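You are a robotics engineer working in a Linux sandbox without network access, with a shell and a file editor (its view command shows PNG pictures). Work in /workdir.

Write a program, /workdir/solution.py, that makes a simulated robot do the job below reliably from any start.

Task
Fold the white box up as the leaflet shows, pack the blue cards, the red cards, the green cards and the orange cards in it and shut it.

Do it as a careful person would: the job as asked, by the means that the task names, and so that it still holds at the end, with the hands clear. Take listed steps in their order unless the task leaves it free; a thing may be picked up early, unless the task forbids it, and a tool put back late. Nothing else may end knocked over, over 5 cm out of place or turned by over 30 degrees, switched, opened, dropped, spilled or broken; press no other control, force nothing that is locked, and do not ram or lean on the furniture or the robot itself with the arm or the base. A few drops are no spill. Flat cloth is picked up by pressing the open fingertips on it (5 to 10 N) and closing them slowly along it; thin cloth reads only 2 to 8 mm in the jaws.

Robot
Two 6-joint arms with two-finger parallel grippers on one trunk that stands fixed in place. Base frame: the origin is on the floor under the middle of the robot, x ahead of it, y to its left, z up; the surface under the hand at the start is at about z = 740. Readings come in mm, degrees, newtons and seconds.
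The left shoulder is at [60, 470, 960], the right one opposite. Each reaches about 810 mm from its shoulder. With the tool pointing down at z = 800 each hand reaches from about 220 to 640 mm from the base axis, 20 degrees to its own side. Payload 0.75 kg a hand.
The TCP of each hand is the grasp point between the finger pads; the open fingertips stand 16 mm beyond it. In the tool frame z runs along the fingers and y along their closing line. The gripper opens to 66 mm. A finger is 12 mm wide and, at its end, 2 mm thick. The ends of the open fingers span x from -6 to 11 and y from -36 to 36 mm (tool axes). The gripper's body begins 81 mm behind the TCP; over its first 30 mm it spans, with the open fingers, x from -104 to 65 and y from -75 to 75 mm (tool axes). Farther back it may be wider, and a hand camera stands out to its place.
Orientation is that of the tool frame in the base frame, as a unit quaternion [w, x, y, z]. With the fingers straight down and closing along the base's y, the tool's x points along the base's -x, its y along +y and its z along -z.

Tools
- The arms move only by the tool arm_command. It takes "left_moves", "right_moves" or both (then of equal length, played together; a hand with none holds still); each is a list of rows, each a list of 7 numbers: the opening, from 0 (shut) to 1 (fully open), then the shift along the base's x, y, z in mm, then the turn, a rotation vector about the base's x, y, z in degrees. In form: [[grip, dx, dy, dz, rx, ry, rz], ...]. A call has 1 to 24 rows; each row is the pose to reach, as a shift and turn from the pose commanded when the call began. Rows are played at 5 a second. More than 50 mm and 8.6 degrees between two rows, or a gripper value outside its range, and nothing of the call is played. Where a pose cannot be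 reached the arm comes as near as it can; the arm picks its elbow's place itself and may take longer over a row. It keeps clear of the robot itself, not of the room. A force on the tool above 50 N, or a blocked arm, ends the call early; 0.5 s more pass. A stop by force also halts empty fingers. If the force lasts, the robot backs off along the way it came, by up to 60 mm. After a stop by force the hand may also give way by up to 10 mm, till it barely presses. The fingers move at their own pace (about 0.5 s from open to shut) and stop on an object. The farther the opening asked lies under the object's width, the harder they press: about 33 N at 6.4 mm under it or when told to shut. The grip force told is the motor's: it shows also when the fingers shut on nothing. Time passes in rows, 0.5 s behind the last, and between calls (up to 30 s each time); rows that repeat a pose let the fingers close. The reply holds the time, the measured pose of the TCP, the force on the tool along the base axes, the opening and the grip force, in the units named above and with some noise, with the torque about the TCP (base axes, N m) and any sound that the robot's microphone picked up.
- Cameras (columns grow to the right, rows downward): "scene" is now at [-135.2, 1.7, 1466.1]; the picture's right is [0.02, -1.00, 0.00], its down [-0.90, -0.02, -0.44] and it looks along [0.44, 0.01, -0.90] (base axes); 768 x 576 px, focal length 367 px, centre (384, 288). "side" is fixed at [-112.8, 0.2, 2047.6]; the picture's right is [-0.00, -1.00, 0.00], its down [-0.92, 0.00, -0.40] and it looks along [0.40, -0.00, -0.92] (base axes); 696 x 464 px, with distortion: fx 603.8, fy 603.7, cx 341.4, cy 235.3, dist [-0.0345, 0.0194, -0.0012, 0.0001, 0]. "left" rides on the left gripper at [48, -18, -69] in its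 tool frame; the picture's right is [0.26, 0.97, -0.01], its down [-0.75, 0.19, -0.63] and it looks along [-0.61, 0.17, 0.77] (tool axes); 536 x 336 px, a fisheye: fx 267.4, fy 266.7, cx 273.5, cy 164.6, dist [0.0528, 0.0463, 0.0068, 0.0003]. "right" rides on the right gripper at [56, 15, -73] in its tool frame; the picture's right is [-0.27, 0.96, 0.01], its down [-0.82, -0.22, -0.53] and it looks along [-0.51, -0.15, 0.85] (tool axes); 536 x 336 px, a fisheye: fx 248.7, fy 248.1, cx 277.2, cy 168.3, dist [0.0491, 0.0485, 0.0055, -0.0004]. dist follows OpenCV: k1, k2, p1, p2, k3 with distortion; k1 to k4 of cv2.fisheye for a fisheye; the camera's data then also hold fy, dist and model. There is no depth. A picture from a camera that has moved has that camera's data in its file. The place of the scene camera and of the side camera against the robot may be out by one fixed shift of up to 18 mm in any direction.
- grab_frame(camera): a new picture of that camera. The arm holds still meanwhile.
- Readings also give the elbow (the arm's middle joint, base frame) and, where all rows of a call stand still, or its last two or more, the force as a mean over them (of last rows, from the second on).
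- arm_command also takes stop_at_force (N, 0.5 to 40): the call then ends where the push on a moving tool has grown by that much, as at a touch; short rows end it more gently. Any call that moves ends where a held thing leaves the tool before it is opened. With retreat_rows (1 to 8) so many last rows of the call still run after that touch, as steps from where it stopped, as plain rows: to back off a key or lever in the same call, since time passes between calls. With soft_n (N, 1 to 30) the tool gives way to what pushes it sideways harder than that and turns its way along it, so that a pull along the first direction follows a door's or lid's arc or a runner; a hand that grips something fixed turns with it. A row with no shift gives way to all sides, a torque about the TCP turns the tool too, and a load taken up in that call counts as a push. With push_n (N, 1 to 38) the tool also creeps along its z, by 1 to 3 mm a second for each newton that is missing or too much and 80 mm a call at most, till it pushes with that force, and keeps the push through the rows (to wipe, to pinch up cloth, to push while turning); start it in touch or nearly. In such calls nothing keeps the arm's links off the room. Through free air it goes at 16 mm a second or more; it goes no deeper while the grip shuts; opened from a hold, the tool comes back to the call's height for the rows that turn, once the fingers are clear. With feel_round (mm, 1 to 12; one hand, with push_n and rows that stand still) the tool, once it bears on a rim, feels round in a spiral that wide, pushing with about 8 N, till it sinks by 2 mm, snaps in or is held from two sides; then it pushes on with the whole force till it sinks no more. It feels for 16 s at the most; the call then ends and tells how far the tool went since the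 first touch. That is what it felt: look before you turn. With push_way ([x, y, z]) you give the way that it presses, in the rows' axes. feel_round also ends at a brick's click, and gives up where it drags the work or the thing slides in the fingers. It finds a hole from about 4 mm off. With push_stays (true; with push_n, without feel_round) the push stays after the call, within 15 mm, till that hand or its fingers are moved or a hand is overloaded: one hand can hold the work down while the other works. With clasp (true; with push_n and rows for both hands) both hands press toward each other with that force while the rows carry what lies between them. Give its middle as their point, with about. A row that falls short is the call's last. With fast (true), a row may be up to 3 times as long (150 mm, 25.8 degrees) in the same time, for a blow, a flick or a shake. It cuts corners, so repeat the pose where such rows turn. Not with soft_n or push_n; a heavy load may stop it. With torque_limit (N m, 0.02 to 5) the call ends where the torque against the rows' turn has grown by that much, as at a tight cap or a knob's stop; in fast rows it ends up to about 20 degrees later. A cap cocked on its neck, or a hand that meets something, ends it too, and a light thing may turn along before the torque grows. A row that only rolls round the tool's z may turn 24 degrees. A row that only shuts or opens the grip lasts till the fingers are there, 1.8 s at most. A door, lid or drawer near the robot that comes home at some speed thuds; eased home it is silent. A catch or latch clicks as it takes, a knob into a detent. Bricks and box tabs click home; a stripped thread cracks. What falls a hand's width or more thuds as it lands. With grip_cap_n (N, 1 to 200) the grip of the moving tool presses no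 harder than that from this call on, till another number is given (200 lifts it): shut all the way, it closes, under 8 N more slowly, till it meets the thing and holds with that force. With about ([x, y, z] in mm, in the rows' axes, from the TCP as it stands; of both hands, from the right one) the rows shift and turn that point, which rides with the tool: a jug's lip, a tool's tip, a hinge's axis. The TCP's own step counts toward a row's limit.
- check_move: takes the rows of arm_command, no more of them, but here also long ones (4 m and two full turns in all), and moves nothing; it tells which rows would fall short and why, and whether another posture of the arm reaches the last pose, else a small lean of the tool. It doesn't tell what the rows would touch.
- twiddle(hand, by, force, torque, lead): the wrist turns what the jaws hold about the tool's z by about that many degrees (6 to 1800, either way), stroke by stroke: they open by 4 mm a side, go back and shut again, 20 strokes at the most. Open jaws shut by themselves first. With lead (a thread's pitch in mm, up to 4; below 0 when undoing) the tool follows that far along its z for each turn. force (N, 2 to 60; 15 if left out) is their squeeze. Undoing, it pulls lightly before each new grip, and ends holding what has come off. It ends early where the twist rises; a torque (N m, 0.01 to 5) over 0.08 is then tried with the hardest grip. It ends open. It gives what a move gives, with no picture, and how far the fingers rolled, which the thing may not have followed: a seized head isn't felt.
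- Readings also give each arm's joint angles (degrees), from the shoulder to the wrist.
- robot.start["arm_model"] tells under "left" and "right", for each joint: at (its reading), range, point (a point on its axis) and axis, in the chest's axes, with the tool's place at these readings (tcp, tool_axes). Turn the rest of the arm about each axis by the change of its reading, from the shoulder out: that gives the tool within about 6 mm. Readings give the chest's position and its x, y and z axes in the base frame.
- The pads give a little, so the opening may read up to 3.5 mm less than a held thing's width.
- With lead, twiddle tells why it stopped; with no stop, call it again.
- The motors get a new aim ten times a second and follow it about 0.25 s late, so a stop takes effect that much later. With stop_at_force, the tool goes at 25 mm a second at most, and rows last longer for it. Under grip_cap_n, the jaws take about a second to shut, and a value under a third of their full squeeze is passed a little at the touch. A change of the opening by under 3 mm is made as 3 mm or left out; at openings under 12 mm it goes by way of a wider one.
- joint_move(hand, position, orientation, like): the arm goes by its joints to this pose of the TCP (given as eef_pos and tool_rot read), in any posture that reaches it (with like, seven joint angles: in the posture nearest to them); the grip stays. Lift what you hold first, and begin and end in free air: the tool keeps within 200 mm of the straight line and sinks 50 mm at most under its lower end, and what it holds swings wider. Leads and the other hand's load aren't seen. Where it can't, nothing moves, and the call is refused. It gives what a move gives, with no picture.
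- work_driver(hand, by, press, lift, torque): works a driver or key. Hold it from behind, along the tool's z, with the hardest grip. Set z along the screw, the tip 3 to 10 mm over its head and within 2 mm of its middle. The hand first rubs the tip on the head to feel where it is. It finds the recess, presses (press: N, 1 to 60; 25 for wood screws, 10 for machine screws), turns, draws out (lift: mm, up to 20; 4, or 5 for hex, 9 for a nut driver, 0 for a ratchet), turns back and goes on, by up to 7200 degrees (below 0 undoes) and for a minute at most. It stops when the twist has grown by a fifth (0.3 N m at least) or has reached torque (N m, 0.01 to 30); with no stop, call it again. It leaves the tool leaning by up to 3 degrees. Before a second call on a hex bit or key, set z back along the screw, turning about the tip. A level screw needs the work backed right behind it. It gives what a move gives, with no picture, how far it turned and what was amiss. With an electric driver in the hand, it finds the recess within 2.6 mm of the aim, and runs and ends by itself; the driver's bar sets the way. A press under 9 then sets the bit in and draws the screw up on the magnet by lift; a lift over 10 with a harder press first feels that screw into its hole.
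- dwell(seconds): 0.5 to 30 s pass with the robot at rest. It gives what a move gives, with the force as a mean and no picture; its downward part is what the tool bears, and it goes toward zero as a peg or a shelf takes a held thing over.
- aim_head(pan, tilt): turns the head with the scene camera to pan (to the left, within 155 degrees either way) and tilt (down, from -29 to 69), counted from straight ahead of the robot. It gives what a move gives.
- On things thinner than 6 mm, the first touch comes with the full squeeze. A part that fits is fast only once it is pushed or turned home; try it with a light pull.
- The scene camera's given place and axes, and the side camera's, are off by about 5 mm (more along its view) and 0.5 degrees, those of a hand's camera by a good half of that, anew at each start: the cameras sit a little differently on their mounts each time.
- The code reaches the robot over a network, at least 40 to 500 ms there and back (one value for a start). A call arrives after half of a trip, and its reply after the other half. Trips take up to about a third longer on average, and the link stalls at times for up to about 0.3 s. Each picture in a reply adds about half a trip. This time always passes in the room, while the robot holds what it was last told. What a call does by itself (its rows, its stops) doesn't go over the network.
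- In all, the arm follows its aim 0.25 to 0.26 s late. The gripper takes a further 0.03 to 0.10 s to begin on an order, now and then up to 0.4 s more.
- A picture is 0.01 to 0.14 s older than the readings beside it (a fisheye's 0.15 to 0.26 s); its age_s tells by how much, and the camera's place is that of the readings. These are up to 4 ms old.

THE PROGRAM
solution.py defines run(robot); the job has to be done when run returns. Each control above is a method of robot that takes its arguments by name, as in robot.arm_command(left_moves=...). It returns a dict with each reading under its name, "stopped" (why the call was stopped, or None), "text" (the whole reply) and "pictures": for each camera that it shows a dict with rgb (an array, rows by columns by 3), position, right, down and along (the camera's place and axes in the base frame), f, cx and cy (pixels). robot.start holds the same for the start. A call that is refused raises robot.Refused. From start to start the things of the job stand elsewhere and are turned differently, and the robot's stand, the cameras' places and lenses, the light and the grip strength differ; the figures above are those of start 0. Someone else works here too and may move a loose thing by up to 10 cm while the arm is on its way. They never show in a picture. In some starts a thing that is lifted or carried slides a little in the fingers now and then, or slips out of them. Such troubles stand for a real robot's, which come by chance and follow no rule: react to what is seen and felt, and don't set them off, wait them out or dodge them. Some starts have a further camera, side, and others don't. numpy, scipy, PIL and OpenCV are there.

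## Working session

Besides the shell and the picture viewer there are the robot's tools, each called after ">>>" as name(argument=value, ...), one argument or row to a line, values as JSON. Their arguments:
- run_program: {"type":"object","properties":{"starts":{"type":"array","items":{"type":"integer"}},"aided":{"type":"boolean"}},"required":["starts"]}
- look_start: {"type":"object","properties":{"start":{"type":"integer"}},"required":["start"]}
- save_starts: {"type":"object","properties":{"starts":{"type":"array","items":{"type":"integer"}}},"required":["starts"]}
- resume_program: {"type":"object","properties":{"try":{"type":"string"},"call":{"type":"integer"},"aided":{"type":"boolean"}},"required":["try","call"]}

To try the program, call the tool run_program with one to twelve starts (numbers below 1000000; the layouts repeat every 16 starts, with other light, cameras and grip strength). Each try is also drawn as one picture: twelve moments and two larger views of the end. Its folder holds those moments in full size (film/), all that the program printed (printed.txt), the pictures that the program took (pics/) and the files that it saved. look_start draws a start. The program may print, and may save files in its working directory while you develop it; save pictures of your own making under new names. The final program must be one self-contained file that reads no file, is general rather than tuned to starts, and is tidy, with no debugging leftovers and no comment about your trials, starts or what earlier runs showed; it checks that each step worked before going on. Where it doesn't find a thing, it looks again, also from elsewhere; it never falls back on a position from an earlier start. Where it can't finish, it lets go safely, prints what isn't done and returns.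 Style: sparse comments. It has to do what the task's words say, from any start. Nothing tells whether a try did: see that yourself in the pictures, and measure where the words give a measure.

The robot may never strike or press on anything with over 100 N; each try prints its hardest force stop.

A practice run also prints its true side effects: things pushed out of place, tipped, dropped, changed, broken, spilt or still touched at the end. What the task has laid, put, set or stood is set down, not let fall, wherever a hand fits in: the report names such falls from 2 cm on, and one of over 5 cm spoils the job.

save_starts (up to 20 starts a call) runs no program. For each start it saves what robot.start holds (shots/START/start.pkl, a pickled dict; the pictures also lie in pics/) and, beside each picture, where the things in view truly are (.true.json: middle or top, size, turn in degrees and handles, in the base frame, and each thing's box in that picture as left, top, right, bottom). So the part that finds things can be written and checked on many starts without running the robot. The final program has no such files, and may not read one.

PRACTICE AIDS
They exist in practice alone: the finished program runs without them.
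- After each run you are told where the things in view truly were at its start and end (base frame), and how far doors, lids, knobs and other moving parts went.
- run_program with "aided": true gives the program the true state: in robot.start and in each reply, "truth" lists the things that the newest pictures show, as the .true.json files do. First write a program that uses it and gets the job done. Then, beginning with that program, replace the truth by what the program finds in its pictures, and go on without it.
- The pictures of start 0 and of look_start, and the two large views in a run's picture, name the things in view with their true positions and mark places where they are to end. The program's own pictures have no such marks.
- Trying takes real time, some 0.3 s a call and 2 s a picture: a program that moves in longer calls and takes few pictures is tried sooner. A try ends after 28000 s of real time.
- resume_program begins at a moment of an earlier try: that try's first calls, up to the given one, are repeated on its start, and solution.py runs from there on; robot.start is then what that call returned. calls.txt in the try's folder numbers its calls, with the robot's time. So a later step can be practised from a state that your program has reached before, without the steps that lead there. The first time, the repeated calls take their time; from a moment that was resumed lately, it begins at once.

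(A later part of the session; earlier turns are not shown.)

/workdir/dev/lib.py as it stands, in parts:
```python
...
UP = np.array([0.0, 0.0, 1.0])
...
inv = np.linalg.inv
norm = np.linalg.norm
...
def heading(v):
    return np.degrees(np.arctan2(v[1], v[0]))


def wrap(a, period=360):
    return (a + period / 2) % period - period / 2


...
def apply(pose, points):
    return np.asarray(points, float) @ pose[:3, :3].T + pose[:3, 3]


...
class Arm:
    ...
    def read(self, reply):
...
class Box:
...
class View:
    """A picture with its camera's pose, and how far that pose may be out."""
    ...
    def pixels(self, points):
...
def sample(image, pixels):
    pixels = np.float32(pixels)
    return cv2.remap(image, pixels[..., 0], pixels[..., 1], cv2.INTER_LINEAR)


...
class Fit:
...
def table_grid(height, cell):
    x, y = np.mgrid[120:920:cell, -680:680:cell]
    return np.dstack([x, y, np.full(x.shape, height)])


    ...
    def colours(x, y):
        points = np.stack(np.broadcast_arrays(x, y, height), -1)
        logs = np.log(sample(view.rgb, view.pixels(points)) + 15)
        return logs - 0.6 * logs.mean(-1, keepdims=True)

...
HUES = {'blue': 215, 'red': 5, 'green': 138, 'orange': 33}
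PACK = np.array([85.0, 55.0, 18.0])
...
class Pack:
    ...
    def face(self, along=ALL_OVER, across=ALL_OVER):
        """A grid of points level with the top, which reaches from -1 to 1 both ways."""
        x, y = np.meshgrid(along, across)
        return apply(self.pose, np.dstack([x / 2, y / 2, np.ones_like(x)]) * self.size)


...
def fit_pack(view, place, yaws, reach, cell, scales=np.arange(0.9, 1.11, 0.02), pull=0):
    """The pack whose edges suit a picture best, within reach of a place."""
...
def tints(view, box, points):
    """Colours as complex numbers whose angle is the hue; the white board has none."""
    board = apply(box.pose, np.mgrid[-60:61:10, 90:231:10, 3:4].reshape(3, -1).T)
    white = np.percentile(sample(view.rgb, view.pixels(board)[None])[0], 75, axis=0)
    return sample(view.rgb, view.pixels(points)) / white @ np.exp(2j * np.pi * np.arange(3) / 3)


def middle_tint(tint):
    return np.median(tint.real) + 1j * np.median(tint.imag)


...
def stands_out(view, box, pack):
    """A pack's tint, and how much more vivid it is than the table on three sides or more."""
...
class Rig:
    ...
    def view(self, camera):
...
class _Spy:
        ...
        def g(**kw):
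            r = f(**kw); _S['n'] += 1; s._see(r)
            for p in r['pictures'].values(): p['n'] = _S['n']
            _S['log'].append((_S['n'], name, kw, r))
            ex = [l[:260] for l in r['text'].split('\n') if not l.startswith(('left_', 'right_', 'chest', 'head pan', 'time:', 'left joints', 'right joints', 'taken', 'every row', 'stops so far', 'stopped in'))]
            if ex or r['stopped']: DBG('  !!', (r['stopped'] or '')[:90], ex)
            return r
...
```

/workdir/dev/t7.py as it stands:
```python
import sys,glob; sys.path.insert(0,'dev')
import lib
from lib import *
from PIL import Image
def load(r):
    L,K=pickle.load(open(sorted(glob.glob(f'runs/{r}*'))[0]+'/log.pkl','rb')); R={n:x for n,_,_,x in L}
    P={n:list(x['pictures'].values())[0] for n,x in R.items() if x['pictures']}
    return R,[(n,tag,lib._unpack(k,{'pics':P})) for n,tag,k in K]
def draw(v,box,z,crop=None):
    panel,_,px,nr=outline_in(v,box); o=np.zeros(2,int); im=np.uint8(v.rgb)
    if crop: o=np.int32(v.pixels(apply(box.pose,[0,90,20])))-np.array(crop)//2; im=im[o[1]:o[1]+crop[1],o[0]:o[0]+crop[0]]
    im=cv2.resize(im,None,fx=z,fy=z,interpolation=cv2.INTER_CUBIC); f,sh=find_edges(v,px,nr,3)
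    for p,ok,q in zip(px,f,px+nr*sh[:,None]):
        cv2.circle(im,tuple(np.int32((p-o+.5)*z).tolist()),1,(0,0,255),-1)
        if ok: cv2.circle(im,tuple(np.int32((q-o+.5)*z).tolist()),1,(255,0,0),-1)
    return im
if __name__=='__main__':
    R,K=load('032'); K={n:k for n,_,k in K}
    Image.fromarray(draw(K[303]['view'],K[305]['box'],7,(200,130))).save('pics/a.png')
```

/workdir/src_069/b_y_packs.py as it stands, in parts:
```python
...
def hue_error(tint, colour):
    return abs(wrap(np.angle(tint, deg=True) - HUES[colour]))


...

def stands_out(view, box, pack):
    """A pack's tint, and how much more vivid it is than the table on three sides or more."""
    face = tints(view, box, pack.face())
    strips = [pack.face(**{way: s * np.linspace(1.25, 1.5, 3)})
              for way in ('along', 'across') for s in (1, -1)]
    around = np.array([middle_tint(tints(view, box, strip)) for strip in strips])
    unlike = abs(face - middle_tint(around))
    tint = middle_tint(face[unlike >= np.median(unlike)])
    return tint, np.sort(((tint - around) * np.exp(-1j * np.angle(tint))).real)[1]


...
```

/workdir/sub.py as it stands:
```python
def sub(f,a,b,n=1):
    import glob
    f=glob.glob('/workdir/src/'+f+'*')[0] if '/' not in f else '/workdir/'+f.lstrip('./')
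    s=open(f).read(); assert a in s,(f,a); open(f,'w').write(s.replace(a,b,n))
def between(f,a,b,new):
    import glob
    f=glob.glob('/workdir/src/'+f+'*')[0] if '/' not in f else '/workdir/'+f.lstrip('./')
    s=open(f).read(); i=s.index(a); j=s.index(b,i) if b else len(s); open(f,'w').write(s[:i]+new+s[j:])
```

View /workdir/pics/a.png

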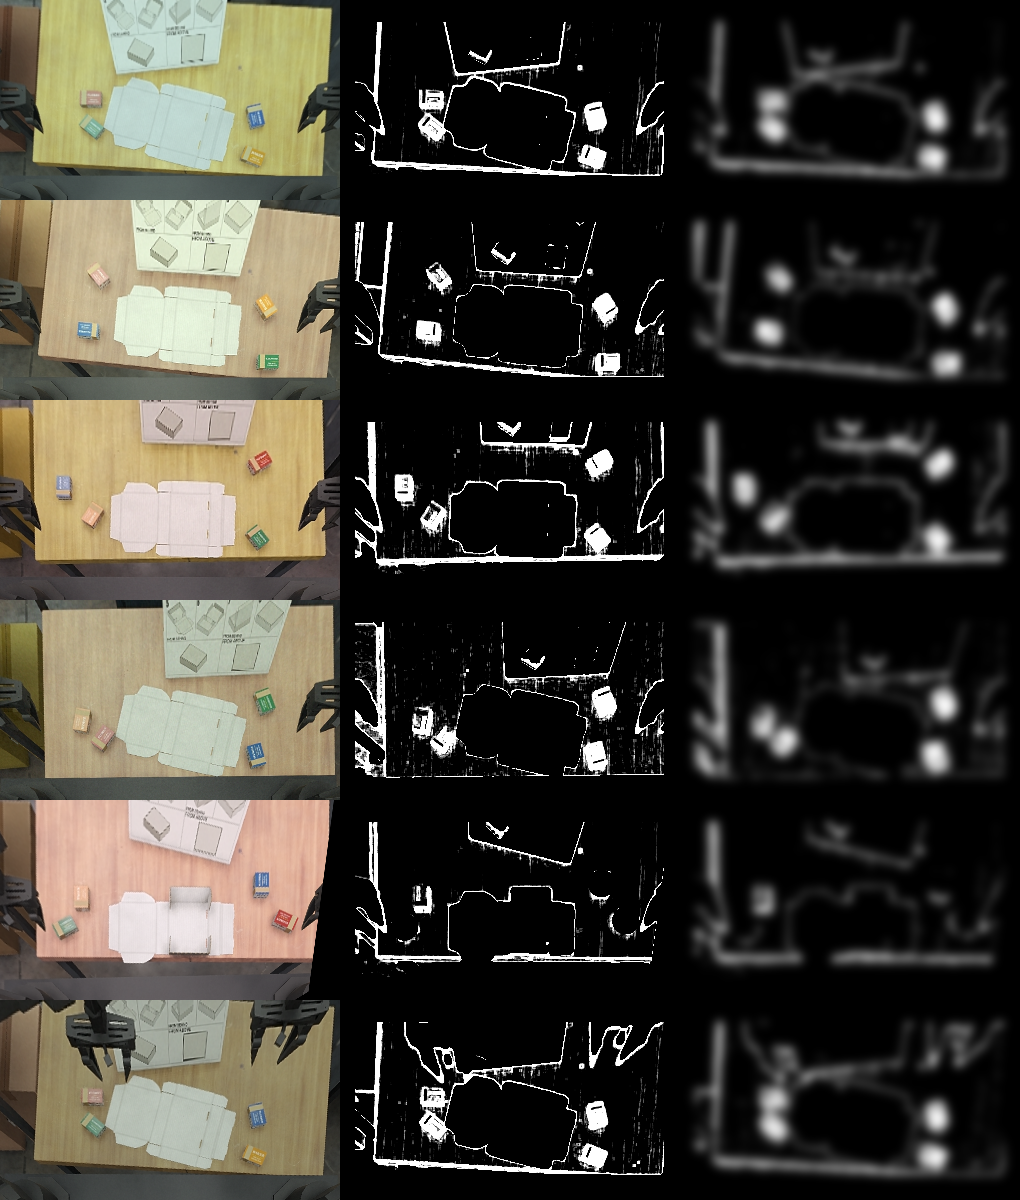

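```bash
cd /workdir && cat > dev/t48.py <<'E'
import sys,time; sys.path.insert(0,'dev')
from t7 import *
from multiprocessing import Pool
cv2.setNumThreads(1)
D,I=pickle.load(open('/tmp/packs.pkl','rb'))
def busy_places(view,box,taken):
    grid = table_grid(box.pose[2, 3] + PACK[2], 4)
    free = (abs(grid[..., 0] - 510) < 320) & (abs(grid[..., 1]) < 620)
    for place in taken:
        free &= norm((grid - place)[..., :2], axis=2) > 55
    coloured = cv2.medianBlur(np.uint8(abs(tints(view, box, grid)) > 0.04), 5)
    top = np.log(sample(view.rgb, view.pixels(grid)) + 25)
    steps = norm(cv2.morphologyEx(top, cv2.MORPH_GRADIENT, np.ones((3, 3))), axis=2)
    free &= cv2.erode(coloured, np.ones((3, 3))) > 0
    grain=np.median(steps[free])
    busy = cv2.GaussianBlur(np.clip((steps - grain - 0.04) / 0.1, 0, 1) * free, (0, 0), 5)
    busy = np.minimum(*(cv2.morphologyEx(busy, cv2.MORPH_TOPHAT, np.ones(size)) for size in ((1, 61), (61, 1))))
    peaks = (busy == cv2.dilate(busy, np.ones((21, 21)))) & (busy > 0.15)
    return sorted(zip(busy[peaks], grid[peaks] - UP * PACK[2]), key=lambda peak: -peak[0])[:8],grain
def f(d):
    r,n,data,pose,bp,ang,wanted,taken,T,bc=d; v=View(data); v.pose=pose; box=Box(bp,ang); off=bp[:2,3]-bc[:2]; O=[]
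    P,grain=busy_places(v,box,taken)
    for k,(b,place) in enumerate(P):
        p=fit_pack(v, place, range(0, 180, 5), 34, 2, (0.93, 1, 1.07)); tint,con=stands_out(v,box,p)
        e={c:norm(p.place[:2]-off-T[c]['centre'][:2]) for c in HUES if T[c]}; c=min(e,key=e.get)
        y=wrap(heading(p.pose[:,0])-T[c]['yaw']-90*(T[c]['size'][1]>T[c]['size'][0]),180)
        O.append(dict(r=r,n=n,k=k,b=b,s=p.score,tint=tint,con=con,c=c,e=e[c],y=y,e0=norm(place[:2]-off-T[c]['centre'][:2]),xy=p.place[:2],grain=grain,wanted=wanted,pose=p.pose,scale=p.scale))
    return O
if __name__=='__main__':
  O=Pool(2).map(f,D); pickle.dump(O,open('/tmp/cand.pkl','wb'))
  for d,o in zip(D,O):
    miss=[c for c in d[6] if not any(x['c']==c and x['e']<18 and abs(x['y'])<12 for x in o)]
    if miss: print(d[0],d[1],miss,[(x['c'],int(x['e0']),int(x['e']),int(x['y'])) for x in o if x['c'] in miss and x['e']<70])
  A=[x for o in O for x in o if x['r'][0]!='s']
  T=[x for x in A if x['e']<18]; F=[x for x in A if x['e']>60]
  sh=lambda x:'%s:%d %s k%d b%.2f s%.2f |%.2f| h%d con%.2f xy%s g%.2f'%(x['r'],x['n'],x['c'],x['k'],x['b'],x['s'],abs(x['tint']),np.angle(x['tint'],deg=True),x['con'],x['xy'].astype(int),x['grain'])
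  print('e0',np.percentile([x['e0'] for x in T],[50,90,100]))
  print('true low b',*map(sh,sorted(T,key=lambda x:x['b'])[:8]),sep='\n ')
  print('true low s',*map(sh,sorted(T,key=lambda x:x['s'])[:5]),sep='\n ')
  print('false high b',*map(sh,sorted(F,key=lambda x:-x['b'])[:10]),sep='\n ')
  print('false high s',*map(sh,sorted(F,key=lambda x:-x['s'])[:6]),sep='\n ')
E
python3 dev/t48.py
```

```text
064_start17 200 ['orange'] []
064_start22 36 ['orange'] []
064_start22 42 ['orange'] []
064_start22 210 ['orange'] [('orange', 49, 30, 1)]
064_start22 336 ['orange'] [('orange', 51, 31, 1)]
067_start23 66 ['green'] [('green', 52, 24, 0)]
069_start38 42 ['orange'] [('orange', 53, 29, 88)]
shot1 0 ['green'] [('green', 27, 21, 2)]
shot2 0 ['red'] []
shot3 0 ['orange'] [('orange', 23, 19, 89), ('orange', 107, 62, -86)]
shot10 0 ['orange'] [('orange', 26, 42, 15), ('orange', 99, 59, 75)]
shot11 0 ['blue'] []
shot12 0 ['orange'] [('orange', 34, 49, 44)]
shot42 0 ['orange'] []
shot43 0 ['orange'] []
shot45 0 ['red'] [('red', 64, 28, -45)]
shot59 0 ['blue', 'orange'] []
shot61 0 ['red'] [('red', 35, 51, 40)]
shot111 0 ['red'] [('red', 24, 45, 87)]
shot2001 0 ['green', 'orange'] [('green', 36, 34, 2), ('orange', 17, 28, 89)]
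shot2002 0 ['red'] [('red', 28, 0, 47)]
shot2010 0 ['orange'] [('orange', 22, 11, -90)]
shot2011 0 ['blue'] []
e0 [16.3 25.8 54.3]
true low b
 067_start23:36 green k3 b0.39 s2.00 |0.17| h146 con0.29 xy[398 368] g0.09
 069_start39:207 green k5 b0.41 s1.92 |0.19| h137 con0.23 xy[401 370] g0.08
 060_start7:205 green k5 b0.41 s1.49 |0.11| h151 con0.18 xy[395 368] g0.05
 069_start39:36 green k4 b0.42 s1.92 |0.19| h137 con0.23 xy[400 370] g0.08
 060_start7:205 blue k3 b0.42 s1.76 |0.15| h-142 con0.28 xy[528 382] g0.05
 069_start39:207 blue k3 b0.42 s2.03 |0.23| h-148 con0.41 xy[530 380] g0.08
 067_start21:220 blue k4 b0.44 s2.20 |0.24| h-141 con0.54 xy[322 350] g0.10
 060_start9:456 red k3 b0.44 s1.89 |0.24| h5 con0.10 xy[536 338] g0.09
true low s
 064_start31:450 orange k3 b0.51 s1.37 |0.24| h26 con0.08 xy[542 354] g0.08
 069_start38:36 orange k3 b0.59 s1.46 |0.29| h33 con0.08 xy[371 287] g0.08
 064_start30:395 red k2 b0.72 s1.47 |0.26| h0 con0.08 xy[620 285] g0.07
 060_start7:205 green k5 b0.41 s1.49 |0.11| h151 con0.18 xy[395 368] g0.05
 060_start7:36 green k3 b0.45 s1.49 |0.10| h151 con0.18 xy[395 368] g0.05
false high b
 060_start15:432 orange k3 b0.67 s1.54 |0.17| h40 con-0.11 xy[324 585] g0.07
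 060_start7:205 orange k2 b0.66 s1.36 |0.16| h29 con0.02 xy[276 -22] g0.05
 069_start34:173 blue k4 b0.66 s1.36 |0.13| h37 con-0.04 xy[284 -36] g0.09
 060_start15:469 orange k1 b0.66 s1.53 |0.17| h40 con-0.12 xy[323 586] g0.07
 060_start15:199 blue k3 b0.65 s1.52 |0.17| h41 con-0.11 xy[323 586] g0.07
 064_start32:212 blue k4 b0.65 s1.20 |0.15| h29 con-0.05 xy[283 -57] g0.09
 053_start15:42 blue k3 b0.63 s1.52 |0.18| h40 con-0.12 xy[323 586] g0.07
 060_start9:221 orange k2 b0.63 s1.02 |0.11| h27 con-0.05 xy[284 -44] g0.10
 053_start15:36 blue k3 b0.63 s1.52 |0.17| h39 con-0.12 xy[323 584] g0.07
 069_start41:190 orange k1 b0.63 s1.38 |0.38| h42 con0.04 xy[265 -40] g0.06
false high s
 053_start5:431 green k7 b0.31 s1.92 |0.05| h39 con0.02 xy[727 137] g0.11
 053_start5:36 green k4 b0.39 s1.91 |0.05| h43 con0.03 xy[727 137] g0.11
 053_start5:217 green k5 b0.41 s1.88 |0.05| h43 con0.02 xy[728 139] g0.11
 053_start8:210 red k6 b0.30 s1.83 |0.05| h45 con0.01 xy[724 251] g0.08
 053_start8:478 red k6 b0.30 s1.81 |0.04| h45 con0.01 xy[724 251] g0.08
 053_start8:36 red k4 b0.31 s1.81 |0.04| h43 con0.01 xy[724 251] g0.08
```

```bash
cd /workdir && cat > dev/t49.py <<'E'
import sys,time; sys.path.insert(0,'dev')
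from t7 import *
from multiprocessing import Pool
cv2.setNumThreads(1)
D,I=pickle.load(open('/tmp/packs.pkl','rb'))
occl={('shot%d'%s,c) for s,c in [(2,'red'),(3,'orange'),(10,'orange'),(11,'blue'),(12,'orange'),(42,'orange'),(43,'orange'),(45,'red'),(59,'blue'),(59,'orange'),(61,'red'),(111,'red'),(2011,'blue')]}
V=[(lo,sg,th) for lo in (1.2,1.5,2) for sg in (5,6.5) for th in (0,1)]
def f(d):
    r,n,data,pose,bp,ang,wanted,taken,T,bc=d; view=View(data); view.pose=pose; box=Box(bp,ang); off=bp[:2,3]-bc[:2]; O=[]
    grid = table_grid(box.pose[2, 3] + PACK[2], 4)
    free = (abs(grid[..., 0] - 510) < 320) & (abs(grid[..., 1]) < 620)
    for place in taken:
        free &= norm((grid - place)[..., :2], axis=2) > 55
    coloured = cv2.medianBlur(np.uint8(abs(tints(view, box, grid)) > 0.04), 5)
    top = np.log(sample(view.rgb, view.pixels(grid)) + 25)
    steps = norm(cv2.morphologyEx(top, cv2.MORPH_GRADIENT, np.ones((3, 3))), axis=2)
    free &= cv2.erode(coloured, np.ones((3, 3))) > 0
    grain=np.median(steps[free])
    for lo,sg,th in V:
        busy = cv2.GaussianBlur(np.clip(steps/grain - lo, 0, 1) * free, (0, 0), sg)
        if th: busy=busy-cv2.GaussianBlur(busy,(0,0),12)
        peaks = (busy == cv2.dilate(busy, np.ones((21, 21)))) & (busy > 0.05)
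        P=sorted(zip(busy[peaks], grid[peaks] - UP * PACK[2]), key=lambda peak: -peak[0])[:16]
        o=[]
        for c in wanted:
            if (r,c) in occl: continue
            e=[norm(p[:2]-off-T[c]['centre'][:2]) for b,p in P]; k=int(np.argmin(e)); o.append((e[k],k,P[k][0],r,n,c))
        O.append(o)
    return O
O=Pool(2).map(f,D)
for j,v in enumerate(V):
    A=[x for o in O for x in o[j]]; e=np.array([x[0] for x in A]); k=np.array([x[1] for x in A])
    print(v,'e',np.percentile(e,[50,90,99]).round(),(e>36).sum(),'rank',np.sort(k[e<40])[-5:],[(x[3],x[4],x[5],int(x[0])) for x in sorted(A)[-3:]])
E
python3 dev/t49.py
```

```text
(1.2, 5, 0) e [18. 26. 41.] 15 rank [3 4 4 4 6] [('shot2012', 0, 'orange', 47), ('064_start22', 336, 'orange', 53), ('064_start32', 212, 'red', 55)]
(1.2, 5, 1) e [18. 29. 41.] 26 rank [6 7 7 8 9] [('shot2012', 0, 'orange', 50), ('060_start11', 442, 'green', 58), ('053_start10', 36, 'blue', 64)]
(1.2, 6.5, 0) e [17. 27. 69.] 26 rank [4 4 4 5 6] [('shot42', 0, 'green', 71), ('064_start17', 200, 'orange', 94), ('064_start17', 408, 'orange', 96)]
(1.2, 6.5, 1) e [16. 26. 43.] 12 rank [4 4 5 5 8] [('069_start38', 42, 'orange', 54), ('069_start38', 36, 'orange', 55), ('064_start22', 42, 'orange', 61)]
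(1.5, 5, 0) e [17. 26. 40.] 13 rank [3 4 4 4 5] [('064_start22', 210, 'orange', 48), ('064_start22', 336, 'orange', 50), ('064_start32', 212, 'orange', 109)]
(1.5, 5, 1) e [17. 27. 39.] 15 rank [5 5 7 7 7] [('shot2012', 0, 'orange', 47), ('shot50', 0, 'orange', 48), ('064_start22', 210, 'orange', 52)]
(1.5, 6.5, 0) e [16. 26. 70.] 22 rank [4 4 4 4 6] [('064_start17', 408, 'orange', 92), ('064_start17', 200, 'orange', 98), ('064_start32', 212, 'orange', 104)]
(1.5, 6.5, 1) e [15. 24. 37.] 9 rank [4 4 5 5 7] [('shot2012', 0, 'orange', 41), ('shot38', 0, 'blue', 42), ('064_start22', 336, 'orange', 45)]
(2, 5, 0) e [16. 25. 39.] 16 rank [4 4 4 5 5] [('064_start22', 336, 'orange', 50), ('069_start38', 457, 'orange', 53), ('064_start32', 212, 'orange', 109)]
(2, 5, 1) e [17. 26. 39.] 16 rank [4 5 5 6 7] [('064_start22', 210, 'orange', 48), ('shot111', 0, 'orange', 48), ('064_start22', 336, 'orange', 53)]
(2, 6.5, 0) e [14. 24. 43.] 14 rank [3 4 4 5 6] [('064_start17', 408, 'orange', 96), ('064_start17', 200, 'orange', 98), ('064_start32', 212, 'orange', 104)]
(2, 6.5, 1) e [14. 23. 36.] 7 rank [4 4 4 5 6] [('shot1004', 0, 'orange', 41), ('064_start22', 336, 'orange', 45), ('064_start32', 212, 'orange', 115)]
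```

```bash
cd /workdir && cat > dev/t48.py <<'E'
import sys,time; sys.path.insert(0,'dev')
from t7 import *
from multiprocessing import Pool
cv2.setNumThreads(1)
D,I=pickle.load(open('/tmp/packs.pkl','rb'))
def maps(view,box,taken):
    grid = table_grid(box.pose[2, 3] + PACK[2]/2, 4)
    free = (abs(grid[..., 0] - 510) < 320) & (abs(grid[..., 1]) < 620)
    for place in taken:
        free &= norm((grid - place)[..., :2], axis=2) > 55
    tint=tints(view, box, grid)
    x, y = grid[..., 0], abs(grid[..., 1])
    wood = middle_tint(tint[(abs(x - 460) < 130) & (y < 450) & (abs(tint) > 0.06)])
    coloured = cv2.medianBlur(np.uint8(abs(tint) > 0.04), 5)
    top = np.log(sample(view.rgb, view.pixels(grid)) + 25)
    steps = norm(cv2.morphologyEx(top, cv2.MORPH_GRADIENT, np.ones((3, 3))), axis=2)
    free &= cv2.erode(coloured, np.ones((3, 3))) > 0
    b0=np.clip(steps/np.median(steps[free]) - 1.5, 0, 1) * free
    busy = cv2.GaussianBlur(b0, (0, 0), 6.5)
    busy=busy-cv2.GaussianBlur(busy,(0,0),12)
    peaks = (busy == cv2.dilate(busy, np.ones((21, 21)))) & (busy > 0.05)
    return sorted(zip(busy[peaks], grid[peaks] - UP * PACK[2]/2), key=lambda peak: -peak[0])[:10],np.float32(np.dstack([b0,free*(1-b0)])),wood
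def f(d):
    r,n,data,pose,bp,ang,wanted,taken,T,bc=d; v=View(data); v.pose=pose; box=Box(bp,ang); off=bp[:2,3]-bc[:2]; O=[]
    P,M,wood=maps(v,box,taken)
    for k,(b,place) in enumerate(P):
        p=fit_pack(v, place, range(0, 180, 5), 44, 2, (0.93, 1, 1.07),0.003); tint,con=stands_out(v,box,p)
        e={c:norm(p.place[:2]-off-T[c]['centre'][:2]) for c in HUES if T[c]}; c=min(e,key=e.get)
        y=wrap(heading(p.pose[:,0])-T[c]['yaw']-90*(T[c]['size'][1]>T[c]['size'][0]),180)
        at=lambda pts:sample(M,((pts[...,:2]-[120,-680])/4)[...,::-1]).mean((0,1))
        strips = [p.face(**{way: s * np.linspace(1.25, 1.5, 3)}) for way in ('along', 'across') for s in (1, -1)]
        far = [p.face(**{way: s * (1+np.linspace(14, 30, 3)/h)}) for way,h in (('along',42), ('across',27)) for s in (1, -1)]
        ft=tints(v,box,p.face()); ring=np.concatenate([tints(v,box,s).ravel() for s in far])
        O.append(dict(r=r,n=n,k=k,b=b,s=p.score,tint=tint,con=con,c=c,e=e[c],y=y,e0=norm(place[:2]-off-T[c]['centre'][:2]),xy=p.place[:2],wanted=wanted,pose=p.pose,scale=p.scale,fb=at(p.face())[0],rp=np.mean([at(s)[1] for s in far]),wood=wood,rw=np.mean(abs(ring/wood-1)<0.4),fw=np.mean(abs(ft/wood-1)<0.4),fc=np.mean(abs(ft)>0.05)))
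    return O
if __name__=='__main__':
  O=Pool(2).map(f,D); pickle.dump(O,open('/tmp/cand.pkl','wb'))
  for d,o in zip(D,O):
    miss=[c for c in d[6] if not any(x['c']==c and x['e']<18 and abs(x['y'])<12 for x in o)]
    if miss: print(d[0],d[1],miss,[(x['c'],int(x['e0']),int(x['e']),int(x['y'])) for x in o if x['c'] in miss and x['e']<70])
E
cat > dev/t50.py <<'E'
import pickle,numpy as np
O=pickle.load(open('/tmp/cand.pkl','rb'))
A=[x for o in O for x in o]
T=[x for x in A if x['e']<18 and abs(x['y'])<12]; F=[x for x in A if x['e']>60]
for x in A: x['m']=x['s']**2*x['fb']*min(x['rw'],.6)*x['fc']
sh=lambda x:'%s:%d %s k%d b%.2f s%.2f |%.2f| h%d con%.2f xy%s fb%.2f rp%.2f rw%.2f fc%.2f m%.2f'%(x['r'],x['n'],x['c'][0],x['k'],x['b'],x['s'],abs(x['tint']),np.angle(x['tint'],deg=True),x['con'],x['xy'].astype(int),x['fb'],x['rp'],x['rw'],x['fc'],x['m'])
for k in 'b s fb rp rw fc m'.split(): print(k,'T',np.percentile([x[k] for x in T],[0,1,5,50]).round(2),'F',np.percentile([x[k] for x in F],[50,95,99,100]).round(2))
print('true',*map(sh,sorted(T,key=lambda x:x['m'])[:10]),sep='\n ')
print('false',*map(sh,sorted(F,key=lambda x:-x['m'])[:10]),sep='\n ')
E
python3 dev/t48.py; python3 dev/t50.py
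```

```text
064_start32 212 ['orange'] []
shot1 0 ['green'] [('green', 14, 20, 7)]
shot2 0 ['red'] []
shot3 0 ['orange'] [('orange', 19, 18, 89)]
shot10 0 ['orange'] [('orange', 26, 42, 15)]
shot11 0 ['blue'] []
shot12 0 ['orange'] [('orange', 34, 38, 49)]
shot42 0 ['orange'] []
shot43 0 ['orange'] []
shot50 0 ['red'] [('red', 35, 45, 67), ('red', 101, 67, -53)]
shot59 0 ['blue', 'orange'] []
shot61 0 ['red'] []
shot111 0 ['red'] [('red', 31, 45, 87)]
shot2001 0 ['orange'] [('orange', 10, 28, 89)]
shot2002 0 ['red'] [('red', 12, 23, -43)]
shot2010 0 ['orange'] [('orange', 22, 15, -90)]
shot2011 0 ['blue'] []
b T [0.14 0.24 0.31 0.41] F [0.19 0.29 0.32 0.35]
s T [0.94 1.43 1.55 2.  ] F [1.09 1.46 1.59 1.81]
fb T [0.09 0.55 0.73 0.91] F [0.31 0.66 0.79 0.96]
rp T [0.24 0.35 0.51 0.72] F [0.45 0.77 0.85 0.9 ]
rw T [0.44 0.66 0.83 1.  ] F [0.5  0.92 1.   1.  ]
fc T [0.31 0.72 0.9  1.  ] F [0.99 1.   1.   1.  ]
m T [0.05 0.4  1.11 2.14] F [0.12 0.46 0.66 0.88]
true
 shot6:0 b k5 b0.22 s1.11 |0.02| h-134 con0.12 xy[ 616 -336] fb0.22 rp0.45 rw0.75 fc0.31 m0.05
 shot1004:0 o k8 b0.14 s0.94 |0.19| h30 con0.12 xy[ 631 -209] fb0.27 rp0.35 rw0.58 fc0.38 m0.05
 shot45:0 r k9 b0.17 s1.06 |0.02| h30 con-0.16 xy[ 675 -359] fb0.29 rp0.55 rw0.72 fc0.39 m0.08
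 shot60:0 o k4 b0.22 s1.03 |0.02| h28 con-0.24 xy[ 635 -206] fb0.38 rp0.72 rw0.88 fc0.43 m0.11
 064_start22:336 b k8 b0.19 s1.62 |0.24| h-146 con0.42 xy[ 564 -370] fb0.09 rp0.45 rw0.83 fc0.85 m0.12
 shot38:0 b k4 b0.23 s1.48 |0.17| h-137 con0.30 xy[ 623 -347] fb0.32 rp0.28 rw0.69 fc0.45 m0.19
 shot38:0 b k5 b0.20 s1.52 |0.16| h-137 con0.29 xy[ 623 -347] fb0.32 rp0.29 rw0.68 fc0.44 m0.19
 shot2012:0 o k3 b0.31 s1.21 |0.03| h28 con-0.14 xy[ 629 -214] fb0.56 rp0.58 rw0.92 fc0.62 m0.31
 shot2006:0 b k2 b0.30 s1.56 |0.22| h-143 con0.33 xy[ 605 -347] fb0.51 rp0.50 rw0.80 fc0.59 m0.44
 shot79:0 o k3 b0.26 s1.42 |0.35| h26 con0.15 xy[517 306] fb0.61 rp0.35 rw0.65 fc0.99 m0.73
false
 069_start34:173 b k4 b0.33 s1.32 |0.13| h37 con-0.04 xy[284 -36] fb0.85 rp0.47 rw0.69 fc1.00 m0.88
 069_start39:560 b k1 b0.27 s1.51 |0.22| h37 con0.01 xy[258 -46] fb0.73 rp0.40 rw0.50 fc1.00 m0.83
 060_start15:199 g k4 b0.34 s1.42 |0.29| h33 con0.03 xy[282 -38] fb0.88 rp0.15 rw0.47 fc0.99 m0.83
 069_start39:521 b k3 b0.27 s1.53 |0.21| h37 con0.01 xy[258 -45] fb0.72 rp0.39 rw0.49 fc1.00 m0.82
 069_start47:202 g k4 b0.33 s1.49 |0.28| h46 con0.01 xy[ 284 -114] fb0.90 rp0.20 rw0.38 fc1.00 m0.76
 067_start21:220 o k3 b0.32 s1.47 |0.22| h33 con-0.06 xy[278 -40] fb0.82 rp0.22 rw0.42 fc1.00 m0.75
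 067_start19:603 b k2 b0.29 s1.25 |0.09| h43 con-0.10 xy[294 206] fb0.80 rp0.34 rw0.60 fc1.00 m0.74
 067_start18:170 b k4 b0.32 s1.22 |0.11| h33 con-0.03 xy[280 -36] fb0.83 rp0.47 rw0.71 fc1.00 m0.74
 060_start15:36 o k5 b0.28 s1.24 |0.33| h45 con0.03 xy[530 518] fb0.78 rp0.41 rw0.68 fc1.00 m0.72
 060_start7:205 o k4 b0.35 s1.32 |0.17| h33 con0.01 xy[254 -96] fb0.68 rp0.24 rw0.67 fc1.00 m0.72
```

```bash
cd /workdir && cat > dev/t50.py <<'E'
import pickle,numpy as np
O=pickle.load(open('/tmp/cand.pkl','rb'))
A=[x for o in O for x in o]
T=[x for x in A if x['e']<18 and abs(x['y'])<12 and x['c'] in x['wanted'] and (x['r'][0]!='s' or x['fc']>0.8)]; F=[x for x in A if x['e']>60]
H={'blue': 215, 'red': 5, 'green': 138, 'orange': 33}
hf=lambda x,c:max(0,1-(((np.angle(x['tint'],deg=True)-H[c]+180)%360-180)/42)**2)
sh=lambda x:'%s:%d %s k%d b%.2f s%.2f |%.2f| h%d con%.2f xy%s fb%.2f rp%.2f rw%.2f fw%.2f m%.2f'%(x['r'],x['n'],x['c'][0],x['k'],x['b'],x['s'],abs(x['tint']),np.angle(x['tint'],deg=True),x['con'],x['xy'].astype(int),x['fb'],x['rp'],x['rw'],x['fw'],x['m'])
for e in ["s*s*b*rw","s*s*b*rw*rw","s*s*fb*rw*min(rp,.5)","s*s*fb*rw*rw*min(rp,.5)","s*s*fb*rw*rw","s*fb*rw*rw","s*s*fb*rw*rp","s*s*b*(rw*rw+4*min(max(con,0),.1))","s*s*fb*(rw*rw+4*min(max(con,0),.1))"]:
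    for x in A: x['m']=eval(e,dict(x))
    t=np.sort([x['m'] for x in T]); f=np.sort([x['m'] for x in F]); g=np.sort([x['m'] for x in F if x['xy'][0]>300])
    print(e,t[:4].round(2),f[-3:].round(2),g[-3:].round(2),'ratio %.2f %.2f'%(t[0]/f[-1],t[:5].mean()/f[-5:].mean()))
for x in A: x['m']=eval("s*s*fb*rw*rw",dict(x))
print('true',*map(sh,sorted(T,key=lambda x:x['m'])[:8]),sep='\n ')
print('false',*map(sh,sorted(F,key=lambda x:-x['m'])[:8]),sep='\n ')
for c in H: print(c,np.percentile([(np.angle(x['tint'],deg=True)-H[c]+180)%360-180+H[c] for x in T if x['c']==c],[0,2,50,98,100]).round())
E
python3 dev/t50.py
```

```text
s*s*b*rw [0.32 0.35 0.42 0.42] [0.43 0.48 0.49] [0.43 0.48 0.49] ratio 0.65 0.89
s*s*b*rw*rw [0.17 0.21 0.23 0.23] [0.43 0.47 0.49] [0.43 0.47 0.49] ratio 0.34 0.54
s*s*fb*rw*min(rp,.5) [0.24 0.25 0.28 0.46] [0.44 0.48 0.5 ] [0.42 0.44 0.5 ] ratio 0.48 0.76
s*s*fb*rw*rw*min(rp,.5) [0.13 0.14 0.18 0.2 ] [0.42 0.42 0.5 ] [0.42 0.42 0.5 ] ratio 0.25 0.47
s*s*fb*rw*rw [0.45 0.53 0.54 0.57] [0.84 0.84 1.01] [0.84 0.84 1.01] ratio 0.44 0.67
s*fb*rw*rw [0.27 0.3  0.37 0.38] [0.71 0.72 0.75] [0.71 0.72 0.75] ratio 0.36 0.54
s*s*fb*rw*rp [0.24 0.25 0.28 0.46] [0.5 0.5 0.5] [0.5 0.5 0.5] ratio 0.48 0.70
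s*s*b*(rw*rw+4*min(max(con,0),.1)) [0.41 0.44 0.44 0.53] [0.47 0.47 0.49] [0.47 0.47 0.49] ratio 0.84 1.12
s*s*fb*(rw*rw+4*min(max(con,0),.1)) [1.02 1.05 1.1  1.34] [0.84 0.87 1.04] [0.84 0.87 1.04] ratio 0.98 1.37
true
 shot43:0 b k2 b0.28 s1.46 |0.13| h-145 con0.18 xy[705 279] fb0.76 rp0.28 rw0.52 fw0.21 m0.45
 shot79:0 o k3 b0.26 s1.42 |0.35| h26 con0.15 xy[517 306] fb0.61 rp0.35 rw0.65 fw0.30 m0.53
 shot15:0 r k5 b0.27 s2.01 |0.38| h5 con0.21 xy[ 665 -277] fb0.68 rp0.37 rw0.44 fw0.31 m0.54
 shot44:0 o k3 b0.35 s1.48 |0.41| h29 con0.31 xy[ 630 -206] fb0.88 rp0.24 rw0.54 fw0.21 m0.57
 shot2001:0 g k2 b0.37 s1.43 |0.12| h137 con0.15 xy[604 339] fb0.87 rp0.55 rw0.66 fw0.16 m0.78
 shot111:0 o k3 b0.25 s1.48 |0.33| h27 con0.05 xy[528 300] fb0.61 rp0.55 rw0.77 fw1.00 m0.78
 shot2011:0 o k2 b0.34 s1.51 |0.48| h35 con0.32 xy[ 617 -278] fb0.97 rp0.33 rw0.67 fw0.22 m0.98
 shot15:0 o k3 b0.29 s1.49 |0.41| h31 con0.12 xy[518 310] fb0.71 rp0.58 rw0.79 fw0.77 m0.98
false
 shot2002:0 o k5 b0.21 s1.34 |0.20| h49 con0.01 xy[450 601] fb0.56 rp0.49 rw1.00 fw1.00 m1.01
 064_start29:36 b k5 b0.27 s1.18 |0.31| h41 con-0.05 xy[776 570] fb0.61 rp0.54 rw1.00 fw1.00 m0.84
 064_start29:175 b k7 b0.26 s1.17 |0.31| h42 con-0.05 xy[788 570] fb0.61 rp0.51 rw1.00 fw1.00 m0.84
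 shot50:0 o k4 b0.24 s1.35 |0.26| h40 con0.02 xy[436 611] fb0.45 rp0.39 rw1.00 fw1.00 m0.82
 053_start15:42 o k6 b0.27 s1.28 |0.31| h41 con-0.06 xy[794 521] fb0.62 rp0.57 rw0.86 fw0.93 m0.75
 064_start29:373 b k1 b0.31 s1.25 |0.32| h41 con-0.04 xy[774 584] fb0.47 rp0.50 rw1.00 fw1.00 m0.73
 069_start34:173 b k4 b0.33 s1.32 |0.13| h37 con-0.04 xy[284 -36] fb0.85 rp0.47 rw0.69 fw0.86 m0.70
 064_start29:307 b k2 b0.31 s1.24 |0.32| h42 con-0.04 xy[778 584] fb0.46 rp0.47 rw0.99 fw1.00 m0.70
blue [210. 211. 216. 220. 222.]
red [-4. -2.  4. 15. 16.]
green [131. 133. 145. 157. 159.]
orange [21. 25. 34. 40. 41.]
```

```bash
cd /workdir && python3 - <<'E'
from sub import *
src=open('src/b_y_packs.py').read()
i=src.index('def stands_out')
new='''def surroundings(pack, near, far):
    """A strip beside each side of a pack."""
    return [pack.face(**{way: s * (1 + 2 * np.linspace(near, far, 3) / size)})
            for way, size in zip(('along', 'across'), pack.size) for s in (1, -1)]


def stands_out(view, box, pack):
    """A pack's tint, and how much more vivid it is than the table on three sides or more."""
    face = tints(view, box, pack.face())
    around = np.array([middle_tint(tints(view, box, strip)) for strip in surroundings(pack, 8, 16)])
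    unlike = abs(face - middle_tint(around))
    tint = middle_tint(face[unlike >= np.median(unlike)])
    return tint, np.sort(((tint - around) * np.exp(-1j * np.angle(tint))).real)[1]


def likely_packs(view, box, taken):
    """Coloured patches with print on them; bare table all round makes them the more likely."""
    def share(image, points):
        return sample(np.float32(image), (points - grid[0, 0])[..., 1::-1] / 4).mean()

    grid = table_grid(box.pose[2, 3] + PACK[2] / 2, 4)
    top = np.log(sample(view.rgb, view.pixels(grid)) + 25)
    coloured = cv2.medianBlur(np.uint8(abs(tints(view, box, grid)) > 0.04), 5)
    free = cv2.erode(coloured, np.ones((3, 3))) & (abs(grid[..., :2] - [510, 0]) < [320, 600]).all(2)
    steps = norm(cv2.morphologyEx(top, cv2.MORPH_GRADIENT, np.ones((3, 3))), axis=2)
    busy = np.clip(steps / np.median(steps[free > 0]) - 1.5, 0, 1) * free
    bare = norm(top - np.median(top[free > 0], axis=0), axis=2) < BARE
    for place in taken:
        busy *= norm((grid - place)[..., :2], axis=2) > 55
    left = busy.copy()
    for _ in range(10):
        patches = cv2.GaussianBlur(left, (0, 0), 6.5) - cv2.GaussianBlur(left, (0, 0), 13.5)
        place = grid.reshape(-1, 3)[patches.argmax()] - UP * PACK[2] / 2
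        pack = fit_pack(view, place, range(0, 180, 5), 44, 2, (0.93, 1, 1.07), 0.003)
        clear = np.mean([share(bare, strip) for strip in surroundings(pack, 14, 30)])
        yield pack, share(left, pack.face()), clear
        left *= (abs(apply(inv(pack.pose), grid)) > pack.size / 2 + 12)[..., :2].any(2)
        left *= norm((grid - place)[..., :2], axis=2) > 15


def spot_packs(view, box, colours, taken):
    """The packs of these colours that the picture shows away from the places taken."""
    packs, merits = [], []
    for pack, printed, clear in likely_packs(view, box, taken):
        tint, contrast = stands_out(view, box, pack)
        merit = pack.score ** 2 * printed * (clear ** 2 + np.clip(5 * contrast, 0, 0.5))
        packs.append(pack)
        merits.append([(merit > 1) * merit * max(0, 1 - (hue_error(tint, colour) / 42) ** 2)
                       for colour in colours])
        pack.info=printed, clear, contrast, tint, merit
    merits = np.reshape(merits, (len(packs), len(colours)))
    return {colours[j]: packs[k] for k, j in zip(*linear_sum_assignment(-merits))
            if merits[k, j] > 1}
BARE=0.35
'''
open('src/b_y_packs.py','w').write(src[:i]+new)
E
./build all
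cat > dev/t31.py <<'E'
import sys,time; sys.path.insert(0,'dev')
from t7 import *
from multiprocessing import Pool
cv2.setNumThreads(1)
D,I=pickle.load(open('/tmp/packs.pkl','rb')); D=[d for d in D if d[0][:3]!='041']
LSA=lib.linear_sum_assignment; FP=lib.fit_pack
def f(d):
    r,n,data,pose,bp,ang,wanted,taken,T,bc=d; v=View(data); v.pose=pose; box=Box(bp,ang); off=bp[:2,3]-bc[:2]; t0=time.process_time(); M=[]; Q=[]
    lib.linear_sum_assignment=lambda m:(M.append(-m),LSA(m))[1]; lib.fit_pack=lambda *a:(Q.append(FP(*a)),Q[-1])[1]
    P=spot_packs(v,box,wanted,taken); bad=[]; C=[]
    for c in wanted:
        if c not in P: bad.append(c+' none'); continue
        e=norm(P[c].place[:2]-off-T[c]['centre'][:2]); y=wrap(heading(P[c].pose[:,0])-T[c]['yaw']-90*(T[c]['size'][1]>T[c]['size'][0]),180)
        if e>18 or abs(y)>12: bad.append('%s e%d y%d'%(c,e,y))
    for k,(q,m) in enumerate(zip(Q,M[0])):
        e={c:norm(q.place[:2]-off-T[c]['centre'][:2]) for c in HUES if T[c]}; c=min(e,key=e.get)
        i=getattr(q,'info',None)
        s='%s:%d %s k%d xy%s s%.2f'%(r,n,c[0],k,q.place[:2].astype(int),q.score)+(' pr%.2f cl%.2f con%.2f h%d m%.2f'%(*i[:3],np.angle(i[3],deg=True),i[4]) if i else '')
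        if e[c]<18 and c in P and P[c] is q or e[c]<18 and c in wanted and c not in P: C.append((1,m[wanted.index(c)],s))
        elif e[c]>30: C.append((0,max(m),s+' e%d'%e[c]))
    return r,n,bad,C,time.process_time()-t0
O=Pool(2).map(f,D)
print('; '.join('%s:%d %s'%(r,n,','.join(bad)) for r,n,bad,C,t in O if bad))
print('time',np.mean([o[4] for o in O]))
C=[c for o in O for c in o[3]]
print('true',*['%.2f %s'%c[1:] for c in sorted(c for c in C if c[0] and c[2][0]!='s')[:10]],sep='\n ')
print('false',*['%.2f %s'%c[1:] for c in sorted(c for c in C if not c[0])[::-1][:10]],sep='\n ')
E
python3 dev/t31.py
```

```text
shot1:0 green e20 y7; shot2:0 red none; shot3:0 orange e18 y89; shot6:0 blue none; shot10:0 orange none; shot11:0 blue none; shot12:0 orange none; shot38:0 blue none; shot42:0 orange none; shot43:0 orange none; shot45:0 red none; shot50:0 red none; shot59:0 blue none,orange none; shot60:0 orange none; shot61:0 red none; shot111:0 red none; shot1004:0 orange none; shot2001:0 orange e28 y89; shot2002:0 red none; shot2010:0 orange none; shot2011:0 blue none; shot2012:0 orange none
time 0.891575445316239
true
 1.60 064_start22:336 o k0 xy[530 354] s1.43 pr0.64 cl1.00 con0.05 h27 m1.63
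 1.69 064_start22:210 o k0 xy[530 354] s1.47 pr0.65 cl1.00 con0.05 h27 m1.72
 1.79 069_start41:190 r k0 xy[530 318] s1.50 pr0.81 cl1.00 con-0.04 h10 m1.82
 1.92 069_start41:354 r k0 xy[530 318] s1.56 pr0.80 cl1.00 con-0.04 h10 m1.96
 1.97 069_start41:47 r k2 xy[526 316] s1.58 pr0.82 cl0.98 con-0.05 h8 m1.99
 2.00 064_start29:175 o k2 xy[461 308] s1.72 pr0.70 cl0.95 con0.02 h27 m2.04
 2.12 069_start41:36 r k3 xy[528 316] s1.62 pr0.83 cl0.99 con-0.05 h9 m2.14
 2.19 053_start15:36 o k3 xy[532 304] s1.53 pr0.78 cl0.83 con0.13 h31 m2.20
 2.20 053_start15:42 o k3 xy[532 304] s1.53 pr0.79 cl0.84 con0.14 h31 m2.20
 2.20 064_start32:212 o k3 xy[441 351] s1.70 pr0.59 cl0.98 con0.08 h25 m2.27
false
 0.00 shot9:0 r k7 xy[500 560] s0.54 pr0.25 cl0.32 con-0.05 h34 m0.01 e240
 0.00 shot9:0 r k6 xy[695 550] s1.02 pr0.33 cl0.27 con0.02 h37 m0.06 e292
 0.00 shot9:0 r k4 xy[568 556] s1.01 pr0.34 cl0.30 con0.01 h36 m0.05 e241
 0.00 shot9:0 o k5 xy[263 -69] s0.98 pr0.01 cl0.09 con0.00 h-136 m0.00 e268
 0.00 shot9:0 g k9 xy[281 499] s1.09 pr0.15 cl0.48 con0.01 h28 m0.05 e218
 0.00 shot9:0 g k8 xy[268 342] s1.07 pr0.21 cl0.71 con-0.00 h29 m0.12 e135
 0.00 shot95:0 o k9 xy[621 540] s1.09 pr0.29 cl0.31 con-0.01 h15 m0.03 e254
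 0.00 shot95:0 o k7 xy[530 534] s1.36 pr0.41 cl0.28 con0.00 h17 m0.07 e228
 0.00 shot95:0 g k6 xy[ 234 -320] s1.19 pr0.19 cl0.25 con0.03 h29 m0.05 e183
 0.00 shot95:0 g k5 xy[ 300 -155] s1.15 pr0.17 cl0.36 con0.02 h32 m0.06 e252
```

```bash
cd /workdir && sed -i "s/C.append((0,max(m),s+' e%d'%e\[c\]))/C.append((0,i[4] if i else max(m),s+' e%d'%e[c]))/" dev/t31.py && python3 dev/t31.py | sed -n '/^false/,$p'; cat > dev/t45.py <<'E'
import sys,time; sys.path.insert(0,'dev')
from t7 import *
D,I=pickle.load(open('/tmp/packs.pkl','rb')); ims=[]
for a in sys.argv[1:]:
    rr,nn,c=a.split(':'); c=[h for h in HUES if h[0]==c][0]
    r,n,data,pose,bp,ang,wanted,taken,T,bc=[d for d in D if d[0]==rr and d[1]==int(nn)][0]
    v=View(data); v.pose=pose; box=Box(bp,ang); off=bp[:2,3]-bc[:2]; place=np.r_[T[c]['centre'][:2]+off,bp[2,3]]
    ims.append(cv2.resize(cv2.getRectSubPix(np.uint8(v.rgb),(70,56),tuple(map(float,v.pixels(place[None])[0]))),None,fx=2,fy=2))
ims+=[0*ims[0]]*(-len(ims)%8)
cv2.imwrite('pics/a.png',np.vstack([np.hstack(ims[k:k+8]) for k in range(0,len(ims),8)])[...,::-1])
P=np.array([t['centre'][:2] for d in D for t in d[8].values() if t]); print(P.min(0),P.max(0))
E
python3 dev/t45.py $(for a in 1:g 2:r 3:o 6:b 10:o 11:b 12:o 38:b 42:o 43:o 45:r 50:r 59:b 59:o 60:o 61:r 111:r 1004:o 2001:o 2002:r 2010:o 2011:b 2012:o; do echo shot${a%:*}:0:${a#*:}; done)
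```

```text
false
 0.98 067_start25:585 b k1 xy[303 -68] s1.41 pr0.77 cl0.80 con-0.12 h43 m0.98 e76
 0.95 067_start25:546 b k3 xy[303 -68] s1.41 pr0.75 cl0.80 con-0.12 h43 m0.95 e76
 0.92 069_start46:306 g k1 xy[304 -96] s1.18 pr0.81 cl0.56 con0.11 h19 m0.92 e303
 0.92 069_start39:560 b k1 xy[258 -46] s1.51 pr0.72 cl0.72 con0.01 h37 m0.92 e109
 0.89 069_start39:521 b k3 xy[258 -45] s1.53 pr0.71 cl0.71 con0.01 h37 m0.89 e108
 0.85 shot12:0 o k3 xy[ 634 -175] s1.32 pr0.74 cl0.40 con0.15 h31 m0.85 e38
 0.84 064_start28:58 b k7 xy[666 205] s1.49 pr0.34 cl0.98 con0.03 h52 m0.84 e232
 0.83 064_start28:36 b k7 xy[666 205] s1.49 pr0.34 cl0.98 con0.03 h52 m0.83 e232
 0.83 069_start35:477 b k4 xy[300 -69] s1.39 pr0.61 cl0.84 con-0.13 h29 m0.83 e76
 0.82 064_start17:445 b k1 xy[291 -72] s1.54 pr0.63 cl0.51 con0.06 h30 m0.82 e85
[ 271. -471.] [711. 466.]
```

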